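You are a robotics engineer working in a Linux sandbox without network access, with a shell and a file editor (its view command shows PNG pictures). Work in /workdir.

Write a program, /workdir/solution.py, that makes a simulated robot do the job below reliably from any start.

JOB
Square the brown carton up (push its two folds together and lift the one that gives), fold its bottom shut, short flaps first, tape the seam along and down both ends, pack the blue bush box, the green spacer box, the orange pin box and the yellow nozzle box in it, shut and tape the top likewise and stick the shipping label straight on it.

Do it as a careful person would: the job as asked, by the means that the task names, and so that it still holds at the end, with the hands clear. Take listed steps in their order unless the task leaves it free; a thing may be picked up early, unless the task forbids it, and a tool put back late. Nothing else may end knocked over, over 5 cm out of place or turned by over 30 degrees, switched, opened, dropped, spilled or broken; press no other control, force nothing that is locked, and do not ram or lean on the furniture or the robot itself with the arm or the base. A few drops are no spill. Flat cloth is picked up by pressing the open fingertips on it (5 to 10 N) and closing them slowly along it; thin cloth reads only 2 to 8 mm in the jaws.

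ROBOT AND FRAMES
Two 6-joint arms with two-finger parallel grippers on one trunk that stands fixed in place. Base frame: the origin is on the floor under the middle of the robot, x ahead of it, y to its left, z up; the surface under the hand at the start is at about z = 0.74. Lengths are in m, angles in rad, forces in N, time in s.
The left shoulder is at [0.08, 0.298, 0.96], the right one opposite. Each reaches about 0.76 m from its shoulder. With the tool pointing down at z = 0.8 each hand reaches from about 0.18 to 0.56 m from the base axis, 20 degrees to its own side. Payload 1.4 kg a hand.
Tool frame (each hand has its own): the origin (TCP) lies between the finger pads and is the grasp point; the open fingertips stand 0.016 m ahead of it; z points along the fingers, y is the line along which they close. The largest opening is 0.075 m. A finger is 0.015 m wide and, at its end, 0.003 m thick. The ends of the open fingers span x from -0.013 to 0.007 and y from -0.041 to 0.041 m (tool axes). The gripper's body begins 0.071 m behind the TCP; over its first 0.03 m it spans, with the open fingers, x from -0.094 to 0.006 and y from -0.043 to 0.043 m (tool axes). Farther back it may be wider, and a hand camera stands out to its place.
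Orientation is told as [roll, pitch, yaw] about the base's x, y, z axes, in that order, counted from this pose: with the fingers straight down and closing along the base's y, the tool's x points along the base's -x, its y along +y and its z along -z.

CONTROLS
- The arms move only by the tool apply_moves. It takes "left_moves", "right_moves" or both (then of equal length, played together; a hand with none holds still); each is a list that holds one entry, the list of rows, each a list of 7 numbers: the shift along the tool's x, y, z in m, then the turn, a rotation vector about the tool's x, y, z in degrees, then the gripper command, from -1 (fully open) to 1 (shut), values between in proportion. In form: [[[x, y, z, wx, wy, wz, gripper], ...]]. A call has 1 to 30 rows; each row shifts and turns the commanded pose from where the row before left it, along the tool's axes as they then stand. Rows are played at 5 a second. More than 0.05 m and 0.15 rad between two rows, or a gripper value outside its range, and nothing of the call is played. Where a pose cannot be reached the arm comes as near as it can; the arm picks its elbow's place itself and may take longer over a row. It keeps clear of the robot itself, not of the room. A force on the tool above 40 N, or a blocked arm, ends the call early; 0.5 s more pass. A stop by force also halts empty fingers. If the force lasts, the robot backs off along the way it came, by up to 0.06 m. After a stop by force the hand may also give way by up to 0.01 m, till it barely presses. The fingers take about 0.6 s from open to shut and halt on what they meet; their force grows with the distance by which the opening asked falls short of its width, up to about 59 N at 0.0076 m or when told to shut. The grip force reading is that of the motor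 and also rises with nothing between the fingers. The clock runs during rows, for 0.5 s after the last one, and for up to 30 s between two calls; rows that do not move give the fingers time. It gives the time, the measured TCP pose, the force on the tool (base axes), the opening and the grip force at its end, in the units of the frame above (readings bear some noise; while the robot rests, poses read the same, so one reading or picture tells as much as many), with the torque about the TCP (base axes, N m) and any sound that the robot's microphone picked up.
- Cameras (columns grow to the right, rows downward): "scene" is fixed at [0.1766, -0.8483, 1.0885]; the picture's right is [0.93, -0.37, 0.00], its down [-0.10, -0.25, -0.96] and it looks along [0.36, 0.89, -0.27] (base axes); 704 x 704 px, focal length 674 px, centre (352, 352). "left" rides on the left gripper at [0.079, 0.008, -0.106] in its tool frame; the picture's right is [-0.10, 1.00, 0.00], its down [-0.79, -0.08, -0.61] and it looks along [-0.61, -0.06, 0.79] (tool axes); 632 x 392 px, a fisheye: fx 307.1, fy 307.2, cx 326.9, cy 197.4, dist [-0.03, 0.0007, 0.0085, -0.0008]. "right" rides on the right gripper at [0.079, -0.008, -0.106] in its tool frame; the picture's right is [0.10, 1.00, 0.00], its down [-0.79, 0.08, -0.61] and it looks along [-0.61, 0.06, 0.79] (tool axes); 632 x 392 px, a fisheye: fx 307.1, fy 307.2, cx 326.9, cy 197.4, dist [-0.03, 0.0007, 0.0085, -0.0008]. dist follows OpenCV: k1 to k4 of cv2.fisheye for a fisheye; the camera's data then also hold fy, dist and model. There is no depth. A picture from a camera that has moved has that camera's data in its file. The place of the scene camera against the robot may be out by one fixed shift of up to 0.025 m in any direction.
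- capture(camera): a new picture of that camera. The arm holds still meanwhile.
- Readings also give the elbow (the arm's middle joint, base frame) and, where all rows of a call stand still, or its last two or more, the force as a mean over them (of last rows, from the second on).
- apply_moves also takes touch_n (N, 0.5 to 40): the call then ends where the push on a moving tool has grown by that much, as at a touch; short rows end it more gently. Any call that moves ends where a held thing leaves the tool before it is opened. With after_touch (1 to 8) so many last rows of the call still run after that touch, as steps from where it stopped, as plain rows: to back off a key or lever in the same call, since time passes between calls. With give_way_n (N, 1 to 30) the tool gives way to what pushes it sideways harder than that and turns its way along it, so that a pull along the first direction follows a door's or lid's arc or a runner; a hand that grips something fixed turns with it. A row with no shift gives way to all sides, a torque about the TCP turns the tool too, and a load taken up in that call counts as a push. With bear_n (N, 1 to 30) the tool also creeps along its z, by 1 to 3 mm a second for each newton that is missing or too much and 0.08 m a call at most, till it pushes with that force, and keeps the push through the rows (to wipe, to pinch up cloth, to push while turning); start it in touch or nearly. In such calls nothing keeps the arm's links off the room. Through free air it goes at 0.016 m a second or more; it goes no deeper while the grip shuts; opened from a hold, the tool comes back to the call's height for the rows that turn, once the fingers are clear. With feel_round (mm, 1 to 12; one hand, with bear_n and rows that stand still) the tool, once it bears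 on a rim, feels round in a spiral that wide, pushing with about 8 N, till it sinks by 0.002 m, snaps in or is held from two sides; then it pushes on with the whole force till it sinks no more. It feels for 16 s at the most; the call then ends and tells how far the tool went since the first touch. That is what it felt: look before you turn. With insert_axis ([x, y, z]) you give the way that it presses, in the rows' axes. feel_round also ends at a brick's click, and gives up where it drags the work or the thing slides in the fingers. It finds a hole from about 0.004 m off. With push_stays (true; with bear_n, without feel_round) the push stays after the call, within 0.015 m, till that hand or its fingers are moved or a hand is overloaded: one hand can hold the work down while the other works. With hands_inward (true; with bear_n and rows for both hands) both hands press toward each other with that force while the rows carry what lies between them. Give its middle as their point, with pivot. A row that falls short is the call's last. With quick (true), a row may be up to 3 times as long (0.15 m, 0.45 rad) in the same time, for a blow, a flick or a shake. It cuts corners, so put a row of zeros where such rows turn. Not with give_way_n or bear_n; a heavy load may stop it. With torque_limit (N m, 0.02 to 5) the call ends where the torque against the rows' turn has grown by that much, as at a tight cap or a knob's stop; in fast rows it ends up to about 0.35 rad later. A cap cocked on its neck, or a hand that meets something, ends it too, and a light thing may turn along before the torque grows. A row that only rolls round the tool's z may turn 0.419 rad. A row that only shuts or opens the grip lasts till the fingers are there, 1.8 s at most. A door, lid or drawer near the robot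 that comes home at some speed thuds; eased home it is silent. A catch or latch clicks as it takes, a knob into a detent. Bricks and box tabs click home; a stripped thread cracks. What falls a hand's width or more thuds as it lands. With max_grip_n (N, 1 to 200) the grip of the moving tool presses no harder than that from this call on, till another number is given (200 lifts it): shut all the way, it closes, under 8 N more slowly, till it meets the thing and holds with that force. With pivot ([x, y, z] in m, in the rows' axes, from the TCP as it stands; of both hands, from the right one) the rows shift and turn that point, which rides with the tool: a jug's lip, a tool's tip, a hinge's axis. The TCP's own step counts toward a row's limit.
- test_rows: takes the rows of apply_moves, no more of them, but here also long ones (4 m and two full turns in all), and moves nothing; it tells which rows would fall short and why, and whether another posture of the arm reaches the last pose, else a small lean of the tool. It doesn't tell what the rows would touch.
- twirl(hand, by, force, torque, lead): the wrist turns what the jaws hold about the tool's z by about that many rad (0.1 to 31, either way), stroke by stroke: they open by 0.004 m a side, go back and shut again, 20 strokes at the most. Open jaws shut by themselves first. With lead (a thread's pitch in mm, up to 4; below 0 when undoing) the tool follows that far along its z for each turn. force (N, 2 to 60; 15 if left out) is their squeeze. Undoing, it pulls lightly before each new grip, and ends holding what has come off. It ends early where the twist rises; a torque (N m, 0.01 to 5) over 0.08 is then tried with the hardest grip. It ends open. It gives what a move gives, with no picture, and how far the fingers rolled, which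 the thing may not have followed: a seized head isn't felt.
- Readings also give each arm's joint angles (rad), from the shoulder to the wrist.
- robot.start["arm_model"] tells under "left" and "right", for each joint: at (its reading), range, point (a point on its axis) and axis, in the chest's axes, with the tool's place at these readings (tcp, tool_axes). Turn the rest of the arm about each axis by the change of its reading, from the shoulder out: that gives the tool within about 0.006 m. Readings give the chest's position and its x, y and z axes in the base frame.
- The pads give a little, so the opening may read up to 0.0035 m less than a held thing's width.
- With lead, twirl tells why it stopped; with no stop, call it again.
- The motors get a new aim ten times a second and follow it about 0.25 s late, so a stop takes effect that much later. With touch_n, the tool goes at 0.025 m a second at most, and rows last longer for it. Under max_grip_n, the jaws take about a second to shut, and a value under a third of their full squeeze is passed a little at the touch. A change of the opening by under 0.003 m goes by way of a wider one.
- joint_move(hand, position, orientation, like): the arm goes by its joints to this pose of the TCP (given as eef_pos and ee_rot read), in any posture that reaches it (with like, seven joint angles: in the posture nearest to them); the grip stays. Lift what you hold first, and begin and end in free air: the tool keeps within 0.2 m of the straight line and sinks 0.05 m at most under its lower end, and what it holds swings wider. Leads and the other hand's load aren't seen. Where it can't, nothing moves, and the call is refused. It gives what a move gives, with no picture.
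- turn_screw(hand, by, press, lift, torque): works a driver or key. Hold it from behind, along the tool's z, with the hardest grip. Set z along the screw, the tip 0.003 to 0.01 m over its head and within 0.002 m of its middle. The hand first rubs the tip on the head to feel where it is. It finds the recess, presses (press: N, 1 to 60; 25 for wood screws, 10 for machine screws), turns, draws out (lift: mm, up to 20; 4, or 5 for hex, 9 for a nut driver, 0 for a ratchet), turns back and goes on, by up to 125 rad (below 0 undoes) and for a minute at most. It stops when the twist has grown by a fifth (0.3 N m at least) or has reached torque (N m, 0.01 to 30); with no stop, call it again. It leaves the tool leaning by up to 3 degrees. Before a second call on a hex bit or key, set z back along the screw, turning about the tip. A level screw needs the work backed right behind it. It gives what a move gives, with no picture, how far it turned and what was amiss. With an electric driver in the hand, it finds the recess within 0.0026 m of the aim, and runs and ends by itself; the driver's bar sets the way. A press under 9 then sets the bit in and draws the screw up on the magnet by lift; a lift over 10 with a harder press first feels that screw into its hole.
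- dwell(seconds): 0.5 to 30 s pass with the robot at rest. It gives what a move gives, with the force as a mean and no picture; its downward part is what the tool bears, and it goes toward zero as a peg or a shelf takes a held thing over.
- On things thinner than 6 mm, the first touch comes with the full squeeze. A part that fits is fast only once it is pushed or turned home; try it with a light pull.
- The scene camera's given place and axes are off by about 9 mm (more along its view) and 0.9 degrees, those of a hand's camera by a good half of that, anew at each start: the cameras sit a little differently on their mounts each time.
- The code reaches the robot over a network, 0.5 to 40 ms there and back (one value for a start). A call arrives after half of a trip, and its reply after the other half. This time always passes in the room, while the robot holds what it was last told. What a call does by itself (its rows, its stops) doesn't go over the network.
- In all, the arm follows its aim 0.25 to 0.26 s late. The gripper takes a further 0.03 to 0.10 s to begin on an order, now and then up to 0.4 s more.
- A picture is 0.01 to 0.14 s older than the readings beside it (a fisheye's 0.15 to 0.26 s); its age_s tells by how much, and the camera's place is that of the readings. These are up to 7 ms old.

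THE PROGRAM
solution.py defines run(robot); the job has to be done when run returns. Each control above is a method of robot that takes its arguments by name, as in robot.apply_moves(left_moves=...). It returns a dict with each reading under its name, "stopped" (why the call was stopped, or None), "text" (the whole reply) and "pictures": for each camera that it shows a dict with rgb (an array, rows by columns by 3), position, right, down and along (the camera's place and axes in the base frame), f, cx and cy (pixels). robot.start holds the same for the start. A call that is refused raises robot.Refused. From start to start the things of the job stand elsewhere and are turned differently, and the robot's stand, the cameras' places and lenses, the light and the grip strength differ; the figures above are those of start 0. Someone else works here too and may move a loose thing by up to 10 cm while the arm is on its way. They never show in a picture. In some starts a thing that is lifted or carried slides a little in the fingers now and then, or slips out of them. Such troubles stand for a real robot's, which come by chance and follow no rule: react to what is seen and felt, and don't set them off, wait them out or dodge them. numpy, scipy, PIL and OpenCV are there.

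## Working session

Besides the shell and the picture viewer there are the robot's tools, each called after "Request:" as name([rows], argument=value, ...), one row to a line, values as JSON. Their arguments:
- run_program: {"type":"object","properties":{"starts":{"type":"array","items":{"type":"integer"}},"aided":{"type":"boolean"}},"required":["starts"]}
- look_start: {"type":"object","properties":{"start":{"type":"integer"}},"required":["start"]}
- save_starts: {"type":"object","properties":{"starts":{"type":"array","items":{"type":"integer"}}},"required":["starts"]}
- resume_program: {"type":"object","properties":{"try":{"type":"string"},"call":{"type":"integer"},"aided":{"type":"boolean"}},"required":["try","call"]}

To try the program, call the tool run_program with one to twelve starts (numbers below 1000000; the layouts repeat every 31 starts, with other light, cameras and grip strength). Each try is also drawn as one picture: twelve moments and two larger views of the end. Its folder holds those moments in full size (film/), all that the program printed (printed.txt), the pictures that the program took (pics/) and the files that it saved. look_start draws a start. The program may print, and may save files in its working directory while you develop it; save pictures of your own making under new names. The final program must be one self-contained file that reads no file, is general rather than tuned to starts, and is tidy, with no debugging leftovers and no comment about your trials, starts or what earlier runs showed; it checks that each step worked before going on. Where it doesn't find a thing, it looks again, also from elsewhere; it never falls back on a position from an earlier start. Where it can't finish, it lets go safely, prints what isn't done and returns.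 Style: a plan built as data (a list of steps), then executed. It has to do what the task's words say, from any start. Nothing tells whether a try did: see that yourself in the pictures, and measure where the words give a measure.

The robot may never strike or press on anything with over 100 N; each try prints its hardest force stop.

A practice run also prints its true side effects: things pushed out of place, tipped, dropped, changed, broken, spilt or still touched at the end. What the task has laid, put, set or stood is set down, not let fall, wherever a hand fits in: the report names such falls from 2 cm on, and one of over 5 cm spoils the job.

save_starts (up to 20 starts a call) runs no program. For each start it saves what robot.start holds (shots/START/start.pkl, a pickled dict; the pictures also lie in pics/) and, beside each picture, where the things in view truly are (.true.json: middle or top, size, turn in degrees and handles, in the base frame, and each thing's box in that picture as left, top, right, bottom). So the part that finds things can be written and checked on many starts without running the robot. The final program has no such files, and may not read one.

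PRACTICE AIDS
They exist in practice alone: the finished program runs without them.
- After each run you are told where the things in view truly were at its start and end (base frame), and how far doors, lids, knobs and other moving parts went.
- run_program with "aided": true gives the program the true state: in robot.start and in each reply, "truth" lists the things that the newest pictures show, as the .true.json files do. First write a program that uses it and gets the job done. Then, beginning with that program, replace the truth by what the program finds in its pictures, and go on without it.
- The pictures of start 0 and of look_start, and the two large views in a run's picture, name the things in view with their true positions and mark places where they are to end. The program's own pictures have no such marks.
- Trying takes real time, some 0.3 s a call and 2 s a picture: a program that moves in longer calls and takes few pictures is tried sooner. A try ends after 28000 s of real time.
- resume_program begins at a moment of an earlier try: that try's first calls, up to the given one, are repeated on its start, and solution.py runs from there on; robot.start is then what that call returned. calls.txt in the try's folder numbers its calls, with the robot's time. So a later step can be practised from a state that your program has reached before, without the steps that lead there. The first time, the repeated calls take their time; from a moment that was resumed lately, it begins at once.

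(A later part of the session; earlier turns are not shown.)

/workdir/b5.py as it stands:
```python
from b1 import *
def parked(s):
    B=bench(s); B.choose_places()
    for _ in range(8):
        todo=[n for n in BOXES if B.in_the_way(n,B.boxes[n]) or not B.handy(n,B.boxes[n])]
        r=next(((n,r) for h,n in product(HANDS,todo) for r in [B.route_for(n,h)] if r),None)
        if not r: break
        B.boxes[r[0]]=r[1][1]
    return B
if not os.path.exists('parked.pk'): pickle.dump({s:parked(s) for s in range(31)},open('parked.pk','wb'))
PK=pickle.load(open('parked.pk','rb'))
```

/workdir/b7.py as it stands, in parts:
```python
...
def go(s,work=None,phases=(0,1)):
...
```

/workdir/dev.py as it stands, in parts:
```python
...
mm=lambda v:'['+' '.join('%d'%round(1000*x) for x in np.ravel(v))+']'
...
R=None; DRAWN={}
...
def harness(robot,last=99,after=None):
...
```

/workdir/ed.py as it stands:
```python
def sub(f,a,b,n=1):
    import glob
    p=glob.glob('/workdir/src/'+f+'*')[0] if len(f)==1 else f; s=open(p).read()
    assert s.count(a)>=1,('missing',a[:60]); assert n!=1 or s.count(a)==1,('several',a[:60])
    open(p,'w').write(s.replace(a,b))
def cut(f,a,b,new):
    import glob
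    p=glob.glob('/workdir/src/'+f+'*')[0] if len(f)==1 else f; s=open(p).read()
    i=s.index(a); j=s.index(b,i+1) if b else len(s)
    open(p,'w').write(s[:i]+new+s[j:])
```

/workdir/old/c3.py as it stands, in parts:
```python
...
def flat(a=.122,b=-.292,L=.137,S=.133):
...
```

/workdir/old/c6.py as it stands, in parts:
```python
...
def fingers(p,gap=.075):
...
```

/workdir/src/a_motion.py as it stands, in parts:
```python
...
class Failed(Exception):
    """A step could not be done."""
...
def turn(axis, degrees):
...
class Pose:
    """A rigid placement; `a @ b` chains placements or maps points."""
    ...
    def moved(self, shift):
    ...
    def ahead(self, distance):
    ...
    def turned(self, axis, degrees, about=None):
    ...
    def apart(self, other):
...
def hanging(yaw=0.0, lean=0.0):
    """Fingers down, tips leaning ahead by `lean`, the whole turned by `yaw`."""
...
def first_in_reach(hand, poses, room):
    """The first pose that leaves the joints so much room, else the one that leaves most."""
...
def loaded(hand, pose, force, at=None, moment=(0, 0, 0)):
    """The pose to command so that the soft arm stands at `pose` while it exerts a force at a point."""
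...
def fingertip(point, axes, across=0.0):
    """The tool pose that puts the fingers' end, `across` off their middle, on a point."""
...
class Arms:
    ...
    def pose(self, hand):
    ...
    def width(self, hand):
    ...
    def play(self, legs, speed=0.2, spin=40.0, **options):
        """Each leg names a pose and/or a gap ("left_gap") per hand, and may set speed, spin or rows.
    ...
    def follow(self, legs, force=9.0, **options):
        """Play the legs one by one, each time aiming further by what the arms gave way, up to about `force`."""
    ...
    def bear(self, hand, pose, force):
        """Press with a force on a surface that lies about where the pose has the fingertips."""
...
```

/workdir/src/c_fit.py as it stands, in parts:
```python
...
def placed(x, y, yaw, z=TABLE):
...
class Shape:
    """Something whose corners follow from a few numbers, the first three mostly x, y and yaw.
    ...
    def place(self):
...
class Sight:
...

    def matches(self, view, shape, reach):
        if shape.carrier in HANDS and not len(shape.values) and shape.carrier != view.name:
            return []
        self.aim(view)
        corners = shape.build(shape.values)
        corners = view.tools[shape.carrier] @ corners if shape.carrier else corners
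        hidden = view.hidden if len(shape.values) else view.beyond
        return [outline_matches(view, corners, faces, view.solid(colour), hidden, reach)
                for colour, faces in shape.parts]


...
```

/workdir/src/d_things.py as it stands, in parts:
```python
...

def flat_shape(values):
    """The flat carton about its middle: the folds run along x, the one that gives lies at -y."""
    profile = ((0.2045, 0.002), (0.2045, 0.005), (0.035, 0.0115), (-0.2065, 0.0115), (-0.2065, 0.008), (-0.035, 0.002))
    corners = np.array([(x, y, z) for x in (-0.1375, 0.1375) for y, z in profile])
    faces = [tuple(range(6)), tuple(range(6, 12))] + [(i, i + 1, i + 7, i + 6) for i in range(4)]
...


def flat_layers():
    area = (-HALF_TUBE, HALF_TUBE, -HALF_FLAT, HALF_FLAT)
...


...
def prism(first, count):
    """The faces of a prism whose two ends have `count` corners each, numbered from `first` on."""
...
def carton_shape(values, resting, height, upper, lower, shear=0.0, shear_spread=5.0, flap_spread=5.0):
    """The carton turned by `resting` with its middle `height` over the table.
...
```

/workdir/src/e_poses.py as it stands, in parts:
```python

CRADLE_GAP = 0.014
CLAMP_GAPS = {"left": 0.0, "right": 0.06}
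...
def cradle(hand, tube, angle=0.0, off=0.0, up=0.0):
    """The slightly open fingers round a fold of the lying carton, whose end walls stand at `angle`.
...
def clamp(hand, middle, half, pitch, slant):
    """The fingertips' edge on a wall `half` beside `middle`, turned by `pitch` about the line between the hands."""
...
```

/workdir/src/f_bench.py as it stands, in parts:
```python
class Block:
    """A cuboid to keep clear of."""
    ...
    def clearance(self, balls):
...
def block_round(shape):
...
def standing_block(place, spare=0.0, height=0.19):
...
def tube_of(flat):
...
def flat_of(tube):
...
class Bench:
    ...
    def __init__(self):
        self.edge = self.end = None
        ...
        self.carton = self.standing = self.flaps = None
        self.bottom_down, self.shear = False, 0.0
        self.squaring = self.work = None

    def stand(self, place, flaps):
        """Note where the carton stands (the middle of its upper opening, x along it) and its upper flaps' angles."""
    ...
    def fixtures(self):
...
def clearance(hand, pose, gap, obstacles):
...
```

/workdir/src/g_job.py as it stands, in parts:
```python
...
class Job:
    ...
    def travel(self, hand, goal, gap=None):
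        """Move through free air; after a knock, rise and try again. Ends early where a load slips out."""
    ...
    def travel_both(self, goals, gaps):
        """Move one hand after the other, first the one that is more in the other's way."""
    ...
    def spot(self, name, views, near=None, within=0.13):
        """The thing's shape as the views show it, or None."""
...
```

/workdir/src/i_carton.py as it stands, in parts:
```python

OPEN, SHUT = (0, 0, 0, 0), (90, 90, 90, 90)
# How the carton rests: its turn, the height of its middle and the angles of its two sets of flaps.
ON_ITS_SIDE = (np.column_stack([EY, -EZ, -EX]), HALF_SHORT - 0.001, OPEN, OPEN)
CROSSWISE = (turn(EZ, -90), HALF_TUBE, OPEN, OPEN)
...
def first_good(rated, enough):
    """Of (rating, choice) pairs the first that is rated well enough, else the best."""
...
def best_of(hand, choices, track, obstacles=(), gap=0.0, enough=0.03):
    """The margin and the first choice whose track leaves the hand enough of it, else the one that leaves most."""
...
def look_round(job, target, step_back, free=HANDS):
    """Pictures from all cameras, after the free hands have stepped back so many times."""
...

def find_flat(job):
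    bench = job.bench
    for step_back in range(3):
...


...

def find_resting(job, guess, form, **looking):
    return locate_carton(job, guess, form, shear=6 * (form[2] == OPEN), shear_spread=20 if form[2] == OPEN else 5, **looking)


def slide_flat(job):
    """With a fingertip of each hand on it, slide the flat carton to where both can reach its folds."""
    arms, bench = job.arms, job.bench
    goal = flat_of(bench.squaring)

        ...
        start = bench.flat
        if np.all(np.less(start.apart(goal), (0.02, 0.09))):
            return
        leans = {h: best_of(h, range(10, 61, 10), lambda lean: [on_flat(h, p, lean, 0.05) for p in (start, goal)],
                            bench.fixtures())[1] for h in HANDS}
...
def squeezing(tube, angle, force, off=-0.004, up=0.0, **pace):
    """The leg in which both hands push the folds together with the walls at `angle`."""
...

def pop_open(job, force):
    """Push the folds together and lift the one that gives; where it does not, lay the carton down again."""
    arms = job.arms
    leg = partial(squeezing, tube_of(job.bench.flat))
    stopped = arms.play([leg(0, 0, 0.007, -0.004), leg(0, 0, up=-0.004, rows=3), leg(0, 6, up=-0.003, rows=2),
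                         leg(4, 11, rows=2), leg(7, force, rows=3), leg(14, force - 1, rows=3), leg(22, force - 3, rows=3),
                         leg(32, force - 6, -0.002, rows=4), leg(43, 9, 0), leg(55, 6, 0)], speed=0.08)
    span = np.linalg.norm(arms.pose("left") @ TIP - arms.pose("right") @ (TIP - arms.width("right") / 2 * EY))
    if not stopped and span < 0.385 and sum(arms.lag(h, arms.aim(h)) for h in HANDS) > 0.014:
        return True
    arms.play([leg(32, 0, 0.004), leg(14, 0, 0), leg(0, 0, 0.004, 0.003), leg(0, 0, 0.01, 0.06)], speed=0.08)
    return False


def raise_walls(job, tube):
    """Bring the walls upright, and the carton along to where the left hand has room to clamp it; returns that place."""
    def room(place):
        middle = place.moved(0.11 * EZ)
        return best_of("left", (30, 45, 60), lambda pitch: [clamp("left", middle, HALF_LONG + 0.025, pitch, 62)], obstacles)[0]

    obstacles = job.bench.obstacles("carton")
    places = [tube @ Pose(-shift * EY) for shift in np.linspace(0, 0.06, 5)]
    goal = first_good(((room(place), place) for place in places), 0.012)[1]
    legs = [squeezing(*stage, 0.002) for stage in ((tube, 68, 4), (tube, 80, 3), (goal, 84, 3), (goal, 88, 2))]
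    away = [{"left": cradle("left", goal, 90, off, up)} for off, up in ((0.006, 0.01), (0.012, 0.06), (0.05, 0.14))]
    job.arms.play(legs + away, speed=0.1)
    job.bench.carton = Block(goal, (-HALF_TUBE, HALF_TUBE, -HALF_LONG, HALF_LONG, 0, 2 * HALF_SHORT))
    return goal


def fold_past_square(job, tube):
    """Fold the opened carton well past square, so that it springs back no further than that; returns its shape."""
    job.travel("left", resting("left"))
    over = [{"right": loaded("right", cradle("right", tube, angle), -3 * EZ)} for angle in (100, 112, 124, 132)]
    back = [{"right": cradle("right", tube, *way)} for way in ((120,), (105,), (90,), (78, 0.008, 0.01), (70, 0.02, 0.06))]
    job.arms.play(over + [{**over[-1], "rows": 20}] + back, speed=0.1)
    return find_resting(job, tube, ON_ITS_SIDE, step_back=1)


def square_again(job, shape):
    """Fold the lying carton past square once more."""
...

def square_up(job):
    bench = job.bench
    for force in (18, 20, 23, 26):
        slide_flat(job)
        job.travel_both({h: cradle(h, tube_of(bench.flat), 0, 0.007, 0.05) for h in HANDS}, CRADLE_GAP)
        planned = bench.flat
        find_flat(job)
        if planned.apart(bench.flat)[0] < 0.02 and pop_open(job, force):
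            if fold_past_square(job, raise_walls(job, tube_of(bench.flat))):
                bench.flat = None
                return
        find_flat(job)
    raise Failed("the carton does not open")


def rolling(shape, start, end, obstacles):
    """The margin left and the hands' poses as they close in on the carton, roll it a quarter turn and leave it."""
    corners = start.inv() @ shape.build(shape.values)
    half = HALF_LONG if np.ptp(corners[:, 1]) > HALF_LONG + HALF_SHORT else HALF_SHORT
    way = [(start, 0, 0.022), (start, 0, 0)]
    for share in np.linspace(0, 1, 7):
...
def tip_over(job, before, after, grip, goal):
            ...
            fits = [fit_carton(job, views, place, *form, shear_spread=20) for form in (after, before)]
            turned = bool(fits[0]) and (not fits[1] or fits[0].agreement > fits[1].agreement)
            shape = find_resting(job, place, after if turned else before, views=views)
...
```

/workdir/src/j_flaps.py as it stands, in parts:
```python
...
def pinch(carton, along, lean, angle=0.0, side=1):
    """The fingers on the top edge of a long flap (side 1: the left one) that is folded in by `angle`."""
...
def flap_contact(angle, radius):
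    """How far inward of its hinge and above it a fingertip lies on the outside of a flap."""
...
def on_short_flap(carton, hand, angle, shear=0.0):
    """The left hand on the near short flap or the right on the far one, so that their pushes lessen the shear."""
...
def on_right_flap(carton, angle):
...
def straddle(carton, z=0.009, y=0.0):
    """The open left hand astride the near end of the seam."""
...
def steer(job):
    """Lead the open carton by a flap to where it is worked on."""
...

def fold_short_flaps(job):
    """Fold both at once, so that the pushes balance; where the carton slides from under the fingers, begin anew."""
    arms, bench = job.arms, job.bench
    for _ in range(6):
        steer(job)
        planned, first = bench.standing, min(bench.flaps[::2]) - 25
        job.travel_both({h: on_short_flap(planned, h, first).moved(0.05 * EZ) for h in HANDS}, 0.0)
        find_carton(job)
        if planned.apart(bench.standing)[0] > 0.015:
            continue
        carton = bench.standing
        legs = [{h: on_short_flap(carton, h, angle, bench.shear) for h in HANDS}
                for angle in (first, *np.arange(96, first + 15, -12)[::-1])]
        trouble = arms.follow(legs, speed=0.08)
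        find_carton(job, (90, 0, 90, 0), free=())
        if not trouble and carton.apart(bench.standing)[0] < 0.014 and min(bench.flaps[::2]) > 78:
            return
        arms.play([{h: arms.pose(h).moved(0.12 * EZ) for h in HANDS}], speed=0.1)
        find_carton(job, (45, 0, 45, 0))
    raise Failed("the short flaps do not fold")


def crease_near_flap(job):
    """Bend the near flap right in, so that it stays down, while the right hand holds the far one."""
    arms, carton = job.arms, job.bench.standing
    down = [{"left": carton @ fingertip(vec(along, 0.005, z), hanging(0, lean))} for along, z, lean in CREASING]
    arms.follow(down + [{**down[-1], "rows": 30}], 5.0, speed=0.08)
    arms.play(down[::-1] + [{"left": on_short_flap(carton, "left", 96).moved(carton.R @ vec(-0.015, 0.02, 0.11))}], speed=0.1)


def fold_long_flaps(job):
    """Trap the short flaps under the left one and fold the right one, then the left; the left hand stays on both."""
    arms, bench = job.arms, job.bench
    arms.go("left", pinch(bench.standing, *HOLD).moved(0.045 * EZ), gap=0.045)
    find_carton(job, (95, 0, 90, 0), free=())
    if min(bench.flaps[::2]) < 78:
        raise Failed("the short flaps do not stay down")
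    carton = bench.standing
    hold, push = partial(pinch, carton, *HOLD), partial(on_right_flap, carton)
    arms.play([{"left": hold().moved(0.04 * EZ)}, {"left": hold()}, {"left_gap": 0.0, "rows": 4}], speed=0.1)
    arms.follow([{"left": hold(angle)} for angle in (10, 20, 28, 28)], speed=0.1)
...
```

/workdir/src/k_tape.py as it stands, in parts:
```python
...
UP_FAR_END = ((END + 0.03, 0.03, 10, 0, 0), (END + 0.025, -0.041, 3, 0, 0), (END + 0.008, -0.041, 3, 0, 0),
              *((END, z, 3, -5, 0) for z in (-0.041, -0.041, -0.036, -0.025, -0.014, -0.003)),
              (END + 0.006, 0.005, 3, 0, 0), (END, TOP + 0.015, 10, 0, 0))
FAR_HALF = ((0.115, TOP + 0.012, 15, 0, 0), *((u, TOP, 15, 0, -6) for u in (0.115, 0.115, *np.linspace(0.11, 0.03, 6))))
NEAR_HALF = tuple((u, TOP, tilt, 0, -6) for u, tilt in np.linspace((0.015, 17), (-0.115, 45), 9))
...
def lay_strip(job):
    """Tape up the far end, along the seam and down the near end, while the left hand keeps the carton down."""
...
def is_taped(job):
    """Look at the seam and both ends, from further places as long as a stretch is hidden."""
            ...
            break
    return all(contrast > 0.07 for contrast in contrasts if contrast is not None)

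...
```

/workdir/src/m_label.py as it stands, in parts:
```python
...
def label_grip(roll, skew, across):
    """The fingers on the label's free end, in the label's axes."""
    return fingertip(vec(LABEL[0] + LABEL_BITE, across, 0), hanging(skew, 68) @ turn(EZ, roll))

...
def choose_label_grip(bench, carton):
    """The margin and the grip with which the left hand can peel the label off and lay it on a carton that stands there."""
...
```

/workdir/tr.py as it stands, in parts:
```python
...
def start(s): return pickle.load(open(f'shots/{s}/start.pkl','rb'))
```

View /workdir/m.png

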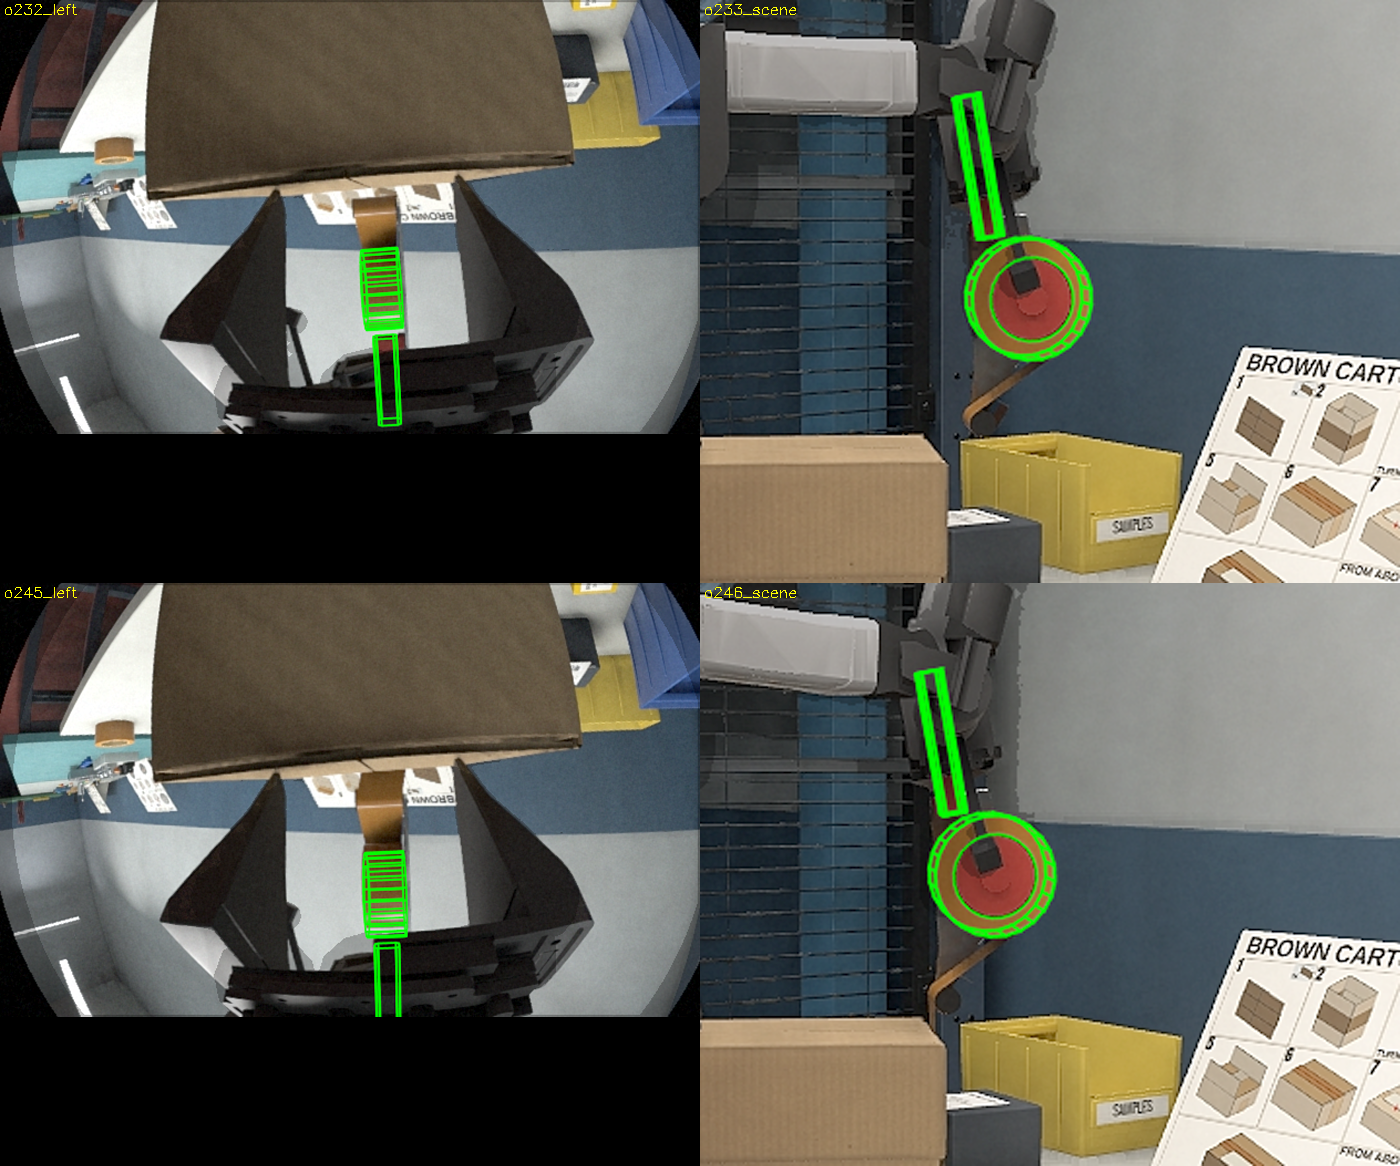

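```bash
cd /workdir && cat > e.py <<'E'
from ed import *
sub('m','''    """The fingers on the label's free end, in the label's axes."""
    return fingertip(vec(LABEL[0] + LABEL_BITE, across, 0), hanging(skew, 68) @ turn(EZ, roll))''','''    """The fingers on the label's free end, in the label's axes; their pads bend it without twisting it."""
    return fingertip(vec(LABEL[0] + LABEL_BITE, across, 0), turn(EY, 22 + 0.1 * abs(skew)) @ hanging(skew, 90) @ turn(EZ, roll))''')
cut('d','def flat_shape','def flat_layers','''def flat_shape(values, wall=2.0, leeway=0.01):
    """The flat carton about its middle, or half open by the angle `wall`. The fold that gives lies at -y."""
    def build(v):
        y, z = -SHORT * cos(v[3]), SHORT * sin(v[3]) + 0.002
        profile = ((0.2045, 0.002), (0.2045, 0.005), (y + 0.205, z + BOARD), (y - 0.0365, z + BOARD), (y - 0.0365, z), (-0.035, 0.002))
        return placed(*v[:3]) @ [(x, *point) for x in (-0.1375, 0.1375) for point in profile]

    return Shape(build, [("card", prism(0, 6))], (*values, wall), (*LOOSE, leeway))


''')
sub('c','''    def matches(self, view, shape, reach):''','''    def heed(self, views):
        """Till the next fit, also allow for the play that the arms had in these views."""
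        for view in views:
            if view.name in HANDS:
                self.arms.offsets[view.name] = self.errors[self.SLOTS[view.name]][:6] + view.play

    def matches(self, view, shape, reach):''')
sub('f','''self.bottom_down, self.shear = False, 0.0''','''self.bottom_down, self.wall, self.shear = False, 0.0, 0.0''')
cut('i','def find_flat','def find_resting','''def fit_half_open(job, views):
    near = job.bench.flat
    shapes = [flat_shape((*(near @ (y * EY))[:2], near.yaw), wall, 15) for wall in (10, 25, 45, 70) for y in (-0.05, 0, 0.05)]
    for shape in shapes:
        job.sight.fit(views, [shape], (40, 20, 10, 5, 3))
    return max(shapes, key=lambda shape: shape.agreement)


def find_flat(job):
    """Find the carton that lies flat, or has sunk back from half open."""
    bench = job.bench
    for step_back in range(3):
        views = look_round(job, bench.flat.p, step_back)
        shape = job.spot("flat", views, None if step_back else bench.flat)
        if not shape or shape.agreement < 0.7:
            shape = max(filter(None, (shape, fit_half_open(job, views))), key=lambda shape: shape.agreement)
        job.sight.fit(views, [shape], (5, 3))
        if shape.agreement > 0.55 and np.all(shape.doubt[:3] < (0.003, 0.003, 1)):
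            bench.flat, bench.wall, bench.carton = shape.place, shape.values[3] * (shape.values[3] > 4), block_round(shape)
            return job.sight.heed(views)
    raise Failed("the flat carton is not to be seen")


def fit_carton(job, views, guess, *form, **spreads):
    """The carton's shape in the views; tries further guesses where the first one does not fit."""
    guesses = [(0, 0, 0)] + [(r * cos(a), r * sin(a), 0) for r in (0.045, 0.09) for a in range(0, 360, 60)]
    best = None
    for change in guesses[:1] + [(0, 0, 20), (0, 0, -20)] + guesses[1:]:
        shape = carton_shape(vec(*guess.p[:2], guess.yaw) + change, *form, **spreads)
        job.sight.fit(views, [shape], (40, 20, 10, 5, 3))
        if best is None or shape.agreement > best.agreement:
            best = shape
        if best.agreement > 0.7:
            break
    return best


def locate_carton(job, target, fit, step_back=0, free=HANDS, views=None):
    """The shape that `fit` finds in pictures of the target; None where it never fits well."""
    for step_back in range(step_back, 3):
        if step_back or not views:
            views = look_round(job, target, step_back, free)
        shape = fit(views)
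        if shape.agreement > 0.5 and np.all(shape.doubt[:3] < (0.003, 0.003, 1.5)):
            job.bench.carton = block_round(shape)
            return shape
    return None


def find_carton(job, upper=None, **looking):
    """Find the standing carton and the angles of its upper flaps, which are expected as last seen or as given."""
    bench = job.bench
    lower, height = (SHUT, HALF_SHUT) if bench.bottom_down else (OPEN, HALF_TUBE)

    def with_flaps(views, angles):
        spread = 5 if angles is SHUT else np.where(np.abs(angles) < 12, 5, 20)
        return fit_carton(job, views, bench.standing, np.eye(3), height, angles, lower, flap_spread=spread)

    def fit(views):
        expected = with_flaps(views, bench.flaps if upper is None else upper)
        others = [with_flaps(views, angles) for angles in SPRUNG if expected.agreement < 0.7]
        return max([expected, *others], key=lambda shape: shape.agreement + 0.1 * (shape is expected))

    shape = locate_carton(job, vec(*bench.standing.p[:2], TABLE + height + 0.02), fit, **looking)
    if not shape:
        raise Failed("the carton does not stand as it should")
    bench.standing, bench.shear, bench.flaps = shape.place.moved((height + HINGE) * EZ), shape.values[3], shape.values[4:8]


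''')
cut('i','def find_resting','def slide_flat','''def find_resting(job, guess, form, **looking):
    shear = {"shear": 6, "shear_spread": 20} if form[2] is OPEN else {}
    return locate_carton(job, vec(*guess.p[:2], TABLE + form[1] + 0.02), lambda views: fit_carton(job, views, guess, *form, **shear),
                         **looking)


''')
sub('i','''OPEN, SHUT = (0, 0, 0, 0), (90, 90, 90, 90)
''','''OPEN, SHUT = (0, 0, 0, 0), (90, 90, 90, 90)
SPRUNG = ((45, 0, 45, 0), (75, 50, 75, 50))
''')
sub('i','turned = bool(fits[0]) and (not fits[1] or fits[0].agreement > fits[1].agreement)','turned = fits[0].agreement > fits[1].agreement')
sub('i','''        if np.all(np.less(start.apart(goal), (0.02, 0.09))):
            return
        leans''','''        if bench.wall or np.all(np.less(start.apart(goal), (0.02, 0.09))):
            return
        leans''')
cut('i','def pop_open','def fold_past_square','''def pop_open(job, force):
    """Push the folds together and lift the one that gives; tells whether it has given."""
    arms, wall = job.arms, job.bench.wall
    leg = partial(squeezing, tube_of(job.bench.flat))
    stages = ((4, 11, -0.004, 2), (7, force, -0.004, 3), (14, force - 1, -0.004, 3), (22, force - 3, -0.004, 3),
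              (32, force - 6, -0.002, 4), (43, 9, 0, 1), (55, 6, 0, 1))
    stopped = arms.play([{**leg(wall, 0, 0.007, -0.004), "left_gap": WIDE_CRADLE, "right_gap": WIDE_CRADLE},
                         leg(wall, 0, up=-0.004, rows=4), leg(wall, 6, up=-0.003, rows=2)]
                        + [leg(angle, push, off, rows=rows) for angle, push, off, rows in stages if angle > wall], speed=0.08)
    span = np.linalg.norm(arms.pose("left") @ TIP - arms.pose("right") @ (TIP - arms.width("right") / 2 * EY))
    return not stopped and span < 0.385 and sum(arms.lag(h, arms.aim(h)) for h in HANDS) > 0.014


def raise_walls(job, tube):
    """Bring the walls upright, and the carton along to where the left hand has room to clamp it; returns that place."""
    def room(place):
        middle = place.moved(0.11 * EZ)
        return best_of("left", (30, 45, 60), lambda pitch: [clamp("left", middle, HALF_LONG + 0.025, pitch, 62)], obstacles)[0]

    obstacles = job.bench.obstacles("carton")
    places = [tube @ Pose(-shift * EY) for shift in np.linspace(0, 0.06, 5)]
    goal = first_good(((room(place), place) for place in places), 0.012)[1]
    upright = [squeezing(tube, *stage, 0.002) for stage in ((68, 4), (80, 3), (88, 2))]
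    along = [{"left": cradle("left", tube, 90, 0.003, 0.025)},
             {"left": cradle("left", goal, 90, -0.012, 0.025), "right": squeezing(goal, 88, 0, 0.002)["right"]}]
    away = [{"left": cradle("left", goal, 90, off, up)} for off, up in ((0.006, 0.03), (0.012, 0.06), (0.05, 0.14))]
    if job.arms.play(upright + along + away, speed=0.1):
        return None
    job.bench.flat, job.bench.carton = flat_of(goal), Block(goal, (-HALF_TUBE, HALF_TUBE, -HALF_LONG, HALF_LONG, 0, 2 * HALF_SHORT))
    return goal


def lay_flat(job):
    """Let the walls down again and take the hands off."""
    leg = partial(squeezing, tube_of(job.bench.flat))
    job.arms.play([leg(32, 0, 0.004), leg(14, 0, 0), leg(0, 0, 0.004, 0.003)], speed=0.08)
    job.arms.play([{h: job.arms.pose(h).moved(0.07 * EZ) for h in HANDS}], speed=0.08)


''')
cut('i','def square_up','def rolling','''def square_up(job):
    bench = job.bench
    for force in (18, 18, 20, 23, 26, 20):
        slide_flat(job)
        job.travel_both({h: cradle(h, tube_of(bench.flat), bench.wall, 0.007, 0.05) for h in HANDS}, WIDE_CRADLE)
        planned = bench.flat
        find_flat(job)
        if planned.apart(bench.flat)[0] > 0.02:
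            continue
        tube = pop_open(job, force) and raise_walls(job, tube_of(bench.flat))
        if not tube:
            lay_flat(job)
        elif fold_past_square(job, tube):
            bench.flat = None
            return
        find_flat(job)
    raise Failed("the carton does not open")


''')
sub('e','CRADLE_GAP = 0.014','CRADLE_GAP, WIDE_CRADLE = 0.014, 0.026')
cut('j','def fold_short_flaps',None,'''def fold_short_flaps(job):
    """Fold both at once, so that the pushes balance; fails where the carton slides from under the fingers."""
    arms, bench = job.arms, job.bench
    planned, first = bench.standing, min(bench.flaps[::2]) - 25
    job.travel_both({h: on_short_flap(planned, h, first).moved(0.05 * EZ) for h in HANDS}, 0.0)
    find_carton(job)
    carton = bench.standing
    legs = [{h: on_short_flap(carton, h, angle, bench.shear) for h in HANDS}
            for angle in (first, *np.arange(96, first + 15, -12)[::-1])]
    if planned.apart(carton)[0] > 0.015 or arms.follow(legs, speed=0.08):
        return False
    find_carton(job, (90, 0, 90, 0), free=())
    return carton.apart(bench.standing)[0] < 0.012 and min(bench.flaps[::2]) > 78


def crease_near_flap(job):
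    """Bend the near flap right in, so that it stays down, while the right hand leans out of the way on the far one."""
    arms, carton = job.arms, job.bench.standing
    down = [{"left": carton @ fingertip(vec(along, 0.008, z), turn(EX, -4) @ hanging(0, lean))} for along, z, lean in CREASING]
    holding = arms.aim("right")
    aside = first_in_reach("right", [holding.turned(carton.R[:, 1], tilt, holding @ TIP) for tilt in (18, 14, 10)], 0.25)
    trouble = arms.go("right", aside) or arms.follow(down + [{**down[-1], "rows": 30}], 5.0, speed=0.08)
    out = on_short_flap(carton, "left", 96).moved(carton.R @ vec(-0.015, 0.02, 0.11))
    return not (trouble or arms.play(down[::-1] + [{"left": out, "right": holding}], speed=0.1))


def fold_right_flap(job):
    """Trap the short flaps under the left one, which frees the right hand to fold the right one."""
    arms, bench = job.arms, job.bench
    arms.go("left", pinch(bench.standing, *HOLD).moved(0.045 * EZ), gap=0.045)
    find_carton(job, (95, 0, 90, 0), free=())
    hold, push = partial(pinch, bench.standing, *HOLD), partial(on_right_flap, bench.standing)

    def is_blocked(*angles):
        return any(arms.follow([{"left": hold(angle)}], speed=0.1) or arms.width("left") > 0.0065 for angle in angles)

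    return not (arms.play([{"left": hold().moved(0.04 * EZ)}, {"left": hold()}, {"left_gap": 0.0, "rows": 4}], speed=0.1)
                or is_blocked(10, 20, 28, 28)
                or arms.go("right", arms.pose("right").moved(0.115 * EZ), push(-30).moved(0.06 * EZ), push(-25), speed=0.12)
                or is_blocked(38, 48, 56)
                or arms.follow([{"left": hold(np.interp(angle, (20, 50), (56, 34))), "right": push(angle)}
                                for angle in (0, 10, 20, 30, 45, 60, 75, 90)], speed=0.08)
                or arms.go("right", loaded("right", push(92), -10 * EZ)))


def fold_left_flap(job):
    """Fold the left flap with the open left hand, which then stays on both."""
    arms, bench, carton = job.arms, job.bench, job.bench.standing
    held, pushed = pinch(carton, *HOLD, 30), on_right_flap(carton, 90)
    contacts = [flap_contact(angle, 0.05) for angle in (10, 30, 45, 58, 68, 76, 82, 85, 86)]
    if (arms.play([{"left": held}, {"left_gap": 0.03, "rows": 2}, {"left": held.ahead(-0.04).moved(0.01 * EZ)},
                   {"left": straddle(carton, 0.125, 0.03)}, {"left_gap": OPENING, "rows": 2}], speed=0.1)
            or arms.follow([{"left": straddle(carton, BOARD + z, 0.049 - inward)} for inward, z in contacts], speed=0.1)):
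        return False
    arms.bear("left", straddle(carton), -14 * EZ)
    arms.go("right", pushed, pushed.moved(carton.R @ vec(0, -0.04, 0.06)))
    return is_held_shut(job)


def is_held_shut(job):
    job.bench.stand(job.bench.standing, SHUT)
    find_carton(job, SHUT, step_back=1, free=("right",))
    return min(job.bench.flaps[1::2]) > 75


def press_long_flaps(job):
    """Press down both long flaps, which have been folded before, with the open left hand."""
    arms, bench = job.arms, job.bench
    job.travel("left", straddle(bench.standing, FLAP * cos(min(bench.flaps[1::2])) + 0.04), OPENING)
    find_carton(job, free=("right",))
    heights = np.arange(0.014, FLAP * cos(min(bench.flaps[1::2])) + 0.03, 0.012)[::-1]
    if arms.follow([{"left": straddle(bench.standing, z)} for z in heights], speed=0.08):
        return False
    arms.bear("left", straddle(bench.standing), -14 * EZ)
    return is_held_shut(job)


def fold_flaps(job):
    """Fold the flaps in from however they stand, till the left hand holds them shut; begins anew where a part fails."""
    arms, bench = job.arms, job.bench
    for _ in range(8):
        parts = (press_long_flaps,)
        if min(bench.flaps[1::2]) < 30:
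            parts = (fold_short_flaps, crease_near_flap, fold_right_flap, fold_left_flap)
            steer(job)
        if all(part(job) for part in parts):
            return
        arms.play([{"left_gap": max(arms.gap["left"], 0.02), "rows": 2}, {h: arms.pose(h).moved(0.12 * EZ) for h in HANDS}], speed=0.1)
        find_carton(job, SPRUNG[0])
    raise Failed("the flaps do not fold")
''')
sub('k','''(-0.041, -0.041, -0.036, -0.025, -0.014, -0.003)),
              (END + 0.006, 0.005, 3, 0, 0),''','''(-0.041, -0.041, -0.036, -0.025, -0.014, -0.003, 0.007)),
              (END + 0.005, 0.011, 3, 0, 0),''')
sub('k','''FAR_HALF = ((0.115, TOP + 0.012, 15, 0, 0), *((u, TOP, 15, 0, -6) for u in (0.115, 0.115,''','''FAR_HALF = ((0.119, TOP + 0.012, 15, 0, 0), *((u, TOP, 15, 0, -6) for u in (0.119, 0.115,''')
cut('k','    return all(contrast > 0.07',None,'''    return min(bench.flaps[1::2]) > 75 and all(contrast > 0.07 for contrast in contrasts if contrast is not None)


def tape_seam(job):
    for attempt in range(3):
        if attempt:
            fold_flaps(job)
        lay_strip(job)
        if is_taped(job):
            return
    raise Failed("the tape does not cover the seam")
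''')
E
python3 e.py; cat src/h_boxes.py src/l_pack.py src/z_plan.py; grep -n "locate_carton\|fit_carton" src/*.py | cut -c1-120
```

```text
BOX_GRIP = 25


def box_balls(size):
    """Balls that fill a box, about the middle of its underside."""
    radius = min(size[1:]) / 2
    x, y = size[0] / 2 - 0.7 * radius, size[1] / 2 - 0.7 * radius
    return np.array([(a * x, b * y, radius, radius) for a in (-1, 0, 1) for b in (-1, 1)])


def holds_box(job, hand, name):
    return -0.007 < job.arms.width(hand) - job.bench.sizes[name][1] < 0.011


def spot_tumbled(job, name, views, near):
    """The shape of a box that may lie on any of its sides, or None."""
    bench, (a, b, c) = job.bench, BOXES[name]
    found = []
    for form in (((a, b, c), True), ((a, b, c), False), ((a, c, b), False), ((b, c, a), False)):
        bench.sizes[name], bench.label_up[name] = form
        shape = job.spot(name, views, near, 0.25)
        found.append((shape.agreement + 0.05 * form[1] if shape else 0, form, shape))
    agreement, (bench.sizes[name], bench.label_up[name]), shape = max(found, key=lambda entry: entry[0])
    return shape if agreement > 0.5 else None


def find_fallen(job, hand, name, last_held):
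    """Look for a box that has slipped out of the fingers."""
    near, views = placed(*last_held[:2], 0), []
    for count, distance in enumerate((0.28, 0.28, 0.36, 0.42)):
        job.go_and_see(hand, near.p, distance, elsewhere=count > 0)
        views += job.sight.look(hand)
        shape = count and spot_tumbled(job, name, views, near)
        if shape:
            job.bench.boxes[name] = shape.place
            return
    raise Failed(f"the {name} box has slipped out and is not to be seen")


def take_box(job, hand, name, grasp):
    """Grip and lift the box; False where it has been moved meanwhile or does not stay in the fingers."""
    arms, bench = job.arms, job.bench
    pose, gap, hold = grasp
    planned = bench.boxes[name]
    job.travel(hand, backed_off(pose, 0.07), gap)
    seen = job.find(name, hand, planned)
    bench.boxes[name] = seen = placed(*seen.p[:2], planned.yaw + wrap(seen.yaw - planned.yaw, 180), seen.p[2])
    shift, angle = planned.apart(seen)
    if shift > 0.012 or angle > 0.14 or arms.aim(hand).apart(pose)[0] > 0.08:
        return False
    pose = seen @ planned.inv() @ pose
    if not arms.go(hand, backed_off(pose, 0.04), pose, speed=0.1):
        arms.play([{hand + "_gap": 0.0}], max_grip_n=BOX_GRIP)
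    if holds_box(job, hand, name):
        arms.go(hand, pose.moved(0.012 * EZ), backed_off(pose, 0.03).moved(0.012 * EZ), speed=0.1)
    if not holds_box(job, hand, name):
        arms.play([{hand + "_gap": gap, "rows": 3}, {hand: backed_off(pose, 0.07)}])
        return False
    job.loads[hand] = carried(hold.inv(), box_balls(bench.sizes[name]))
    del bench.boxes[name]
    return True


def set_box(job, hand, name, way):
    """Carry the held box through the given poses to its place and let go; False where it slips out."""
    arms, bench = job.arms, job.bench
    moves = (partial(job.travel, hand, way[0]),
             partial(arms.go, hand, *way[1:-1], way[-1].moved(0.016 * EZ), speed=0.1),
             partial(arms.go, hand, way[-1].moved(-0.004 * EZ), touch_n=10))
    for move in moves:
        if holds_box(job, hand, name):
            move()
    arrived = holds_box(job, hand, name)
    job.loads[hand] = None
    arms.play([{hand + "_gap": bench.sizes[name][1] + 0.014, "rows": 3}] + [{hand: pose} for pose in way[-2::-1]] * arrived,
              speed=0.12, max_grip_n=200)
    return arrived


def shift_a_box(job, names):
    """Move one of the named boxes to a better place; False where there is no way to."""
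    bench = job.bench
    routes = ((hand, name, bench.route_for(name, hand)) for hand, name in product(HANDS, names))
    hand, name, route = next((found for found in routes if found[2]), (None, None, None))
    if not route:
        return False
    grasp, place = route
    job.travel(HANDS[hand == "left"], resting(HANDS[hand == "left"]))
    if take_box(job, hand, name, grasp):
        if set_box(job, hand, name, [backed_off(place @ grasp[2], d) for d in (0.055, 0)]):
            bench.boxes[name] = place
        else:
            find_fallen(job, hand, name, job.arms.pose(hand).p)
    return True


def make_room(job):
    """Set aside the boxes that lie where the carton needs room, or where they could not be taken later."""
    bench = job.bench
    for _ in range(16):
        if not shift_a_box(job, [name for name, place in bench.boxes.items()
                                 if bench.in_the_way(name, place) or not bench.handy(name, place)]):
            break
    if any(bench.in_the_way(name, place, -0.01) for name, place in bench.boxes.items()):
        raise Failed("there is no way to clear the boxes away from the carton")


FLOOR = TABLE + 0.008
# Side and box underneath: two stacks in the far half leave room to crease the near flap inward.
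STACKS = {"blue": (-1, None), "green": (1, None), "orange": (-1, "blue"), "yellow": (1, "green")}


def way_into_carton(bench, name, hold):
    """The hand's way down to the box's place in the carton, leaning over as far as its reach demands."""
    side, below = STACKS[name]
    carton, tip = bench.standing, hold @ TIP
    place = placed(*(carton @ vec(0.066, 0.035 * side, 0))[:2], carton.yaw, FLOOR + (bench.sizes[below][2] if below else 0))
    way = []
    for lift in np.linspace(carton.p[2] + FLAP + 0.04 - place.p[2], 0, 6):
        poses = [place @ fingertip(tip + lift * EZ, turn(EX, 5 * side) @ turn(EY, -more) @ hold.R) for more in range(0, 40, 2)]
        way.append(first_in_reach("left", poses, 0.11))
    return way


def is_inside(job, name):
    """Look down into the carton: whether the box's colour shows within its opening."""
    carton = job.bench.standing
    job.travel("left", watching("left", carton @ vec(0.03, 0, -0.06), carton @ vec(-0.03, 0.01, 0.15))[0], OPENING)
    view, = job.sight.look("left")
    opening = view.paint([carton @ rectangle(*box_area((LONG, SHORT)))])
    return np.sum(opening & view.mask(name) & ~view.hidden) > 150


def pack(job, name):
    bench = job.bench
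    for _ in range(8):
        job.travel("right", watching("right", bench.standing.p, bench.standing @ vec(0, -0.2, 0.18))[0], OPENING)
        grasp = next(bench.grasps("left", name, bench.boxes[name], PACKING_WAYS, bench.obstacles(name)), None)
        if not grasp:
            if not shift_a_box(job, [name]) and not shift_a_box(job, list(bench.boxes)):
                break
        elif take_box(job, "left", name, grasp):
            job.travel("left", way_into_carton(bench, name, grasp[2])[0])
            if holds_box(job, "left", name):
                find_carton(job, free=("right",))
            set_box(job, "left", name, way_into_carton(bench, name, grasp[2]))
            last_held = job.arms.pose("left").p
            if is_inside(job, name):
                return
            find_fallen(job, "left", name, last_held)
    raise Failed(f"the {name} box cannot be packed")


PLAN = [
    ("look the table over", survey),
    ("make room for the carton", make_room),
    ("square the carton up", square_up),
    ("stand it bottom up", stand_bottom_up),
    ("bring it to the working place", steer),
    ("fold the bottom shut", fold_flaps),
    ("tape the bottom", tape_seam),
    ("turn the carton over", turn_over),
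    ("bring it to the working place again", steer),
    ("pack the blue bush box", pack, "blue"),
    ("pack the green spacer box", pack, "green"),
    ("pack the orange pin box", pack, "orange"),
    ("pack the yellow nozzle box", pack, "yellow"),
    ("fold the top shut", fold_flaps),
    ("tape the top", tape_seam),
    ("put the tape gun back", return_gun),
    ("stick the label on", stick_label),
    ("take the hands clear", stand_clear),
]


def run(robot):
    job = Job(robot)
    for number, (_, step, *details) in enumerate(PLAN):
        try:
            step(job, *details)
        except (Failed, robot.Refused) as trouble:
            print(f"Stopped: {trouble}.")
            print("Not done: " + "; ".join(title for title, *_ in PLAN[number:]) + ".")
            with suppress(Failed, robot.Refused):
                stand_clear(job)
            return
    print("Done.")
src/i_carton.py:69:def fit_carton(job, views, guess, *form, **spreads):
src/i_carton.py:83:def locate_carton(job, target, fit, step_back=0, free=HANDS, views=None):
src/i_carton.py:102:        return fit_carton(job, views, bench.standing, np.eye(3), height, angles, lower, flap_spread=
src/i_carton.py:109:    shape = locate_carton(job, vec(*bench.standing.p[:2], TABLE + height + 0.02), fit, **looking)
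src/i_carton.py:117:    return locate_carton(job, vec(*guess.p[:2], TABLE + form[1] + 0.02), lambda views: fit_carton(jo
src/i_carton.py:299:            fits = [fit_carton(job, views, place, *form, shear_spread=20) for form in (after, before
```

```bash
cd /workdir && cat > t.py <<'E'
from b7 import *
o=''
for s in range(31):
    B=PK[s]; B.flat=None; B.boxes={}; K=B.work.moved((HALF_SHUT+HINGE)*EZ); B.stand(K,SHUT)
    m,g=choose_label_grip(B,K); o+='%d:%d/%d '%(s,1000*m,np.degrees(np.arctan2(g.R[1,2],g.R[0,2])))
    if m<.007:
        places = [placed(B.work.p[0], B.work.p[1] - shift, B.work.yaw - angle, K.p[2]) for angle in (0, 16, 32) for shift in (0.04, 0.08, 0.12, 0.15)]
        free = (p for p in places if min(thing.clearance(standing_block(p).rim()) for thing in B.fixtures()) > 0.03)
        room, goal = first_good(((choose_label_grip(B, place)[0], place) for place in free), 0.015); o+='(->%d %s %d) '%(1000*room,mm(goal.p[:2]-K.p[:2]),goal.yaw)
print(o)
for s in (22,3): go(s)
E
python3 t.py; cat > solution.py <<'E'
import sys; sys.path.insert(0,'/workdir')
from dev import *
import dev
rw=dev.raise_walls; lf=dev.lay_flat
def once(job,tube):
    dev.raise_walls=rw; job.arms.play([squeezing(tube,68,4,.002)],speed=.1)
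    def lf1(job): dev.lay_flat=lf; job.arms.play([{'left':job.arms.pose('left').moved(.07*EZ)},{'right':job.arms.pose('right').moved(.07*EZ)}],speed=.08)
    dev.lay_flat=lf1
dev.raise_walls=once
def run(robot): harness(robot,last=3)
E
```

```text
0:19/0 1:19/0 2:19/0 3:22/0 4:10/16 5:16/0 6:8/-62 7:14/16 8:16/-32 9:19/0 10:13/-16 11:16/16 12:13/16 13:4/-32 (->18 [0 -80] -28) 14:7/-16 15:9/32 16:17/0 17:15/-32 18:15/16 19:18/-16 20:14/16 21:4/16 (->15 [0 -80] -44) 22:6/0 (->21 [0 -80] -28) 23:22/0 24:5/32 (->12 [0 -80] -44) 25:19/0 26:6/0 (->22 [0 -80] -28) 27:15/-16 28:22/0 29:8/32 30:18/-16 
-- 22 0 [470 -60 740] -28
   fold_right_flap 118 r.reach[-5, 0, 0]
   take_gun 73 r.handle[-15, 1]
   take_gun 76 r.handle[-24, 0]
   lay_gun 88 r.table[6, 1]
   take_gun 73 r.handle[-15, 1] r.table[8, 1]
   take_gun 76 r.handle[-23, 0]
   lay_gun 88 r.table[6, 1]
-- 22 1 [470 -60 740] -28
blue 0.13 l32 green 0.12 l32 orange 0.11 l34 yellow 0.11 l32 
   take_gun 73 r.handle[-15, 1] r.table[8, 1]
   take_gun 76 r.handle[-23, 0]
   lay_gun 88 r.table[6, 1]
-- 3 0 [420 -110 740] -28
   take_gun 73 r.handle[-15, 1]
   take_gun 76 r.handle[-24, 0]
   lay_gun 88 r.table[6, 1]
   take_gun 73 r.handle[-15, 1] r.table[8, 1] r.rolls[1, 1]
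   take_gun 76 r.handle[-23, 0]
   lay_gun 88 r.table[6, 1]
-- 3 1 [420 -110 740] -28
blue 0.12 l34 green 0.12 l32 orange 0.13 l34 yellow 0.17 l32 
   take_gun 73 r.handle[-15, 1] r.table[8, 1] r.rolls[1, 1]
   take_gun 76 r.handle[-23, 0]
   roll_tape 126 r.stand[6, 0]
   lay_gun 88 r.table[6, 1]
```

Request:
resume_program(try="080_start46", call=45, aided=true)

```text
start 46: the program ran to its end; ended at 361 s after 151 calls; force stops 1, the hardest at 44 N; side effects: none; picture: runs/082_start46/film.png
truly, at the start (base frame, m): blue bush box middle [0.354, -0.008, 0.759], turned -120.0 degrees; brown carton inside top [0.388, -0.197, 0.828], turned -103.0 degrees; green spacer box middle [0.332, 0.185, 0.757], turned 149.0 degrees; orange pin box middle [0.475, -0.022, 0.755], turned -163.0 degrees; yellow nozzle box middle [0.459, 0.117, 0.758], turned -89.0 degrees; shipping label middle [0.633, 0.049, 0.815], turned -123.0 degrees; brown carton left bottom flap middle [0.351, -0.153, 0.749], turned to 0.0 degrees (shut 90.0, open 0.0); brown carton front bottom flap middle [0.34, -0.186, 0.742], turned to 0.0 degrees (shut 90.0, open 0.0); brown carton left wall middle [0.439, -0.173, 0.749], turned to 2.0 degrees (shut 90.0, open 0.0); brown carton back bottom flap middle [0.302, -0.352, 0.752], turned to 0.0 degrees (shut 90.0, open 0.0); brown carton left top flap middle [0.527, -0.193, 0.749], turned to 0.0 degrees (shut 90.0, open 0.0); brown carton front top flap middle [0.523, -0.228, 0.742], turned to 0.0 degrees (shut 90.0, open 0.0); brown carton back wall middle [0.393, -0.373, 0.752], turned to 178.0 degrees (shut 90.0, open 0.0); brown carton right bottom flap middle [0.298, -0.387, 0.745], turned to -0.0 degrees (shut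 90.0, open 0.0); brown carton right wall middle [0.385, -0.407, 0.745], turned to 2.0 degrees (shut 90.0, open 0.0); brown carton back top flap middle [0.485, -0.394, 0.752], turned to 0.0 degrees (shut 90.0, open 0.0)
truly, at the end (base frame, m): brown carton middle [0.301, -0.135, 0.876], turned -113.0 degrees; blue bush box middle [0.323, 0.331, 0.759], turned -152.0 degrees; green spacer box middle [0.332, 0.185, 0.757], turned 149.0 degrees; orange pin box middle [0.321, 0.105, 0.755], turned -93.0 degrees; yellow nozzle box middle [0.459, 0.117, 0.758], turned -89.0 degrees; shipping label middle [0.633, 0.049, 0.815], turned -123.0 degrees; brown carton left bottom flap middle [0.429, -0.055, 0.966], turned to -0.1 degrees (shut 90.0, open 0.0); brown carton left wall middle [0.429, -0.055, 0.876], turned to 91.4 degrees (shut 90.0, open 0.0); brown carton front bottom flap middle [0.301, -0.135, 0.97], turned to 0.3 degrees (shut 90.0, open 0.0); brown carton right bottom flap middle [0.333, -0.279, 0.966], turned to 0.2 degrees (shut 90.0, open 0.0); brown carton left top flap middle [0.429, -0.055, 0.787], turned to -0.0 degrees (shut 90.0, open 0.0); brown carton right wall middle [0.334, -0.279, 0.876], turned to 91.4 degrees (shut 90.0, open 0.0); brown carton back bottom flap middle [0.462, -0.199, 0.97], turned to 0.0 degrees (shut 90.0, open 0.0); brown carton back wall middle [0.462, -0.199, 0.876], turned to 88.6 degrees (shut 90.0, open 0.0); brown carton front top flap middle [0.301, -0.135, 0.783], turned to 0.5 degrees (shut 90.0, open 0.0); brown carton right top flap middle [0.333, -0.279, 0.787], turned to 0.1 degrees (shut 90.0, open 0.0)
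truly, parts that move: brown carton left bottom flap turns from 90 (shut) to 0 (open) degrees: 0 at the start, -0.1 to 0.1 on the way, -0.1 at the end; brown carton front bottom flap turns from 90 (shut) to 0 (open) degrees: 0 at the start, 0 to 0.6 on the way, 0.3 at the end; brown carton left wall turns from 90 (shut) to 0 (open) degrees: 2 at the start, 2 to 126 on the way, 91.4 at the end; brown carton back bottom flap turns from 90 (shut) to 0 (open) degrees: 0 at the start, 0 to 0.1 on the way, 0 at the end; brown carton left top flap turns from 90 (shut) to 0 (open) degrees: 0 at the start, -0.1 to 0 on the way, -0 at the end; brown carton front top flap turns from 90 (shut) to 0 (open) degrees: 0 at the start, 0 to 0.5 on the way, 0.5 at the end; brown carton back wall turns from 90 (shut) to 0 (open) degrees: 178 at the start, 54 to 178 on the way, 88.6 at the end; brown carton right bottom flap turns from 90 (shut) to 0 (open) degrees: -0 at the start, -0 to 0.2 on the way, 0.2 at the end
from 080_start46/state_02_45_88.7.pk 0.0005
  NOTE #72 t128 square_up:221>raise_walls:181 stopped in row 7 (left hand): the force on the tool passed its limit at 44 N (the readings are from after the stop); the commanded
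2#175 3#196
```

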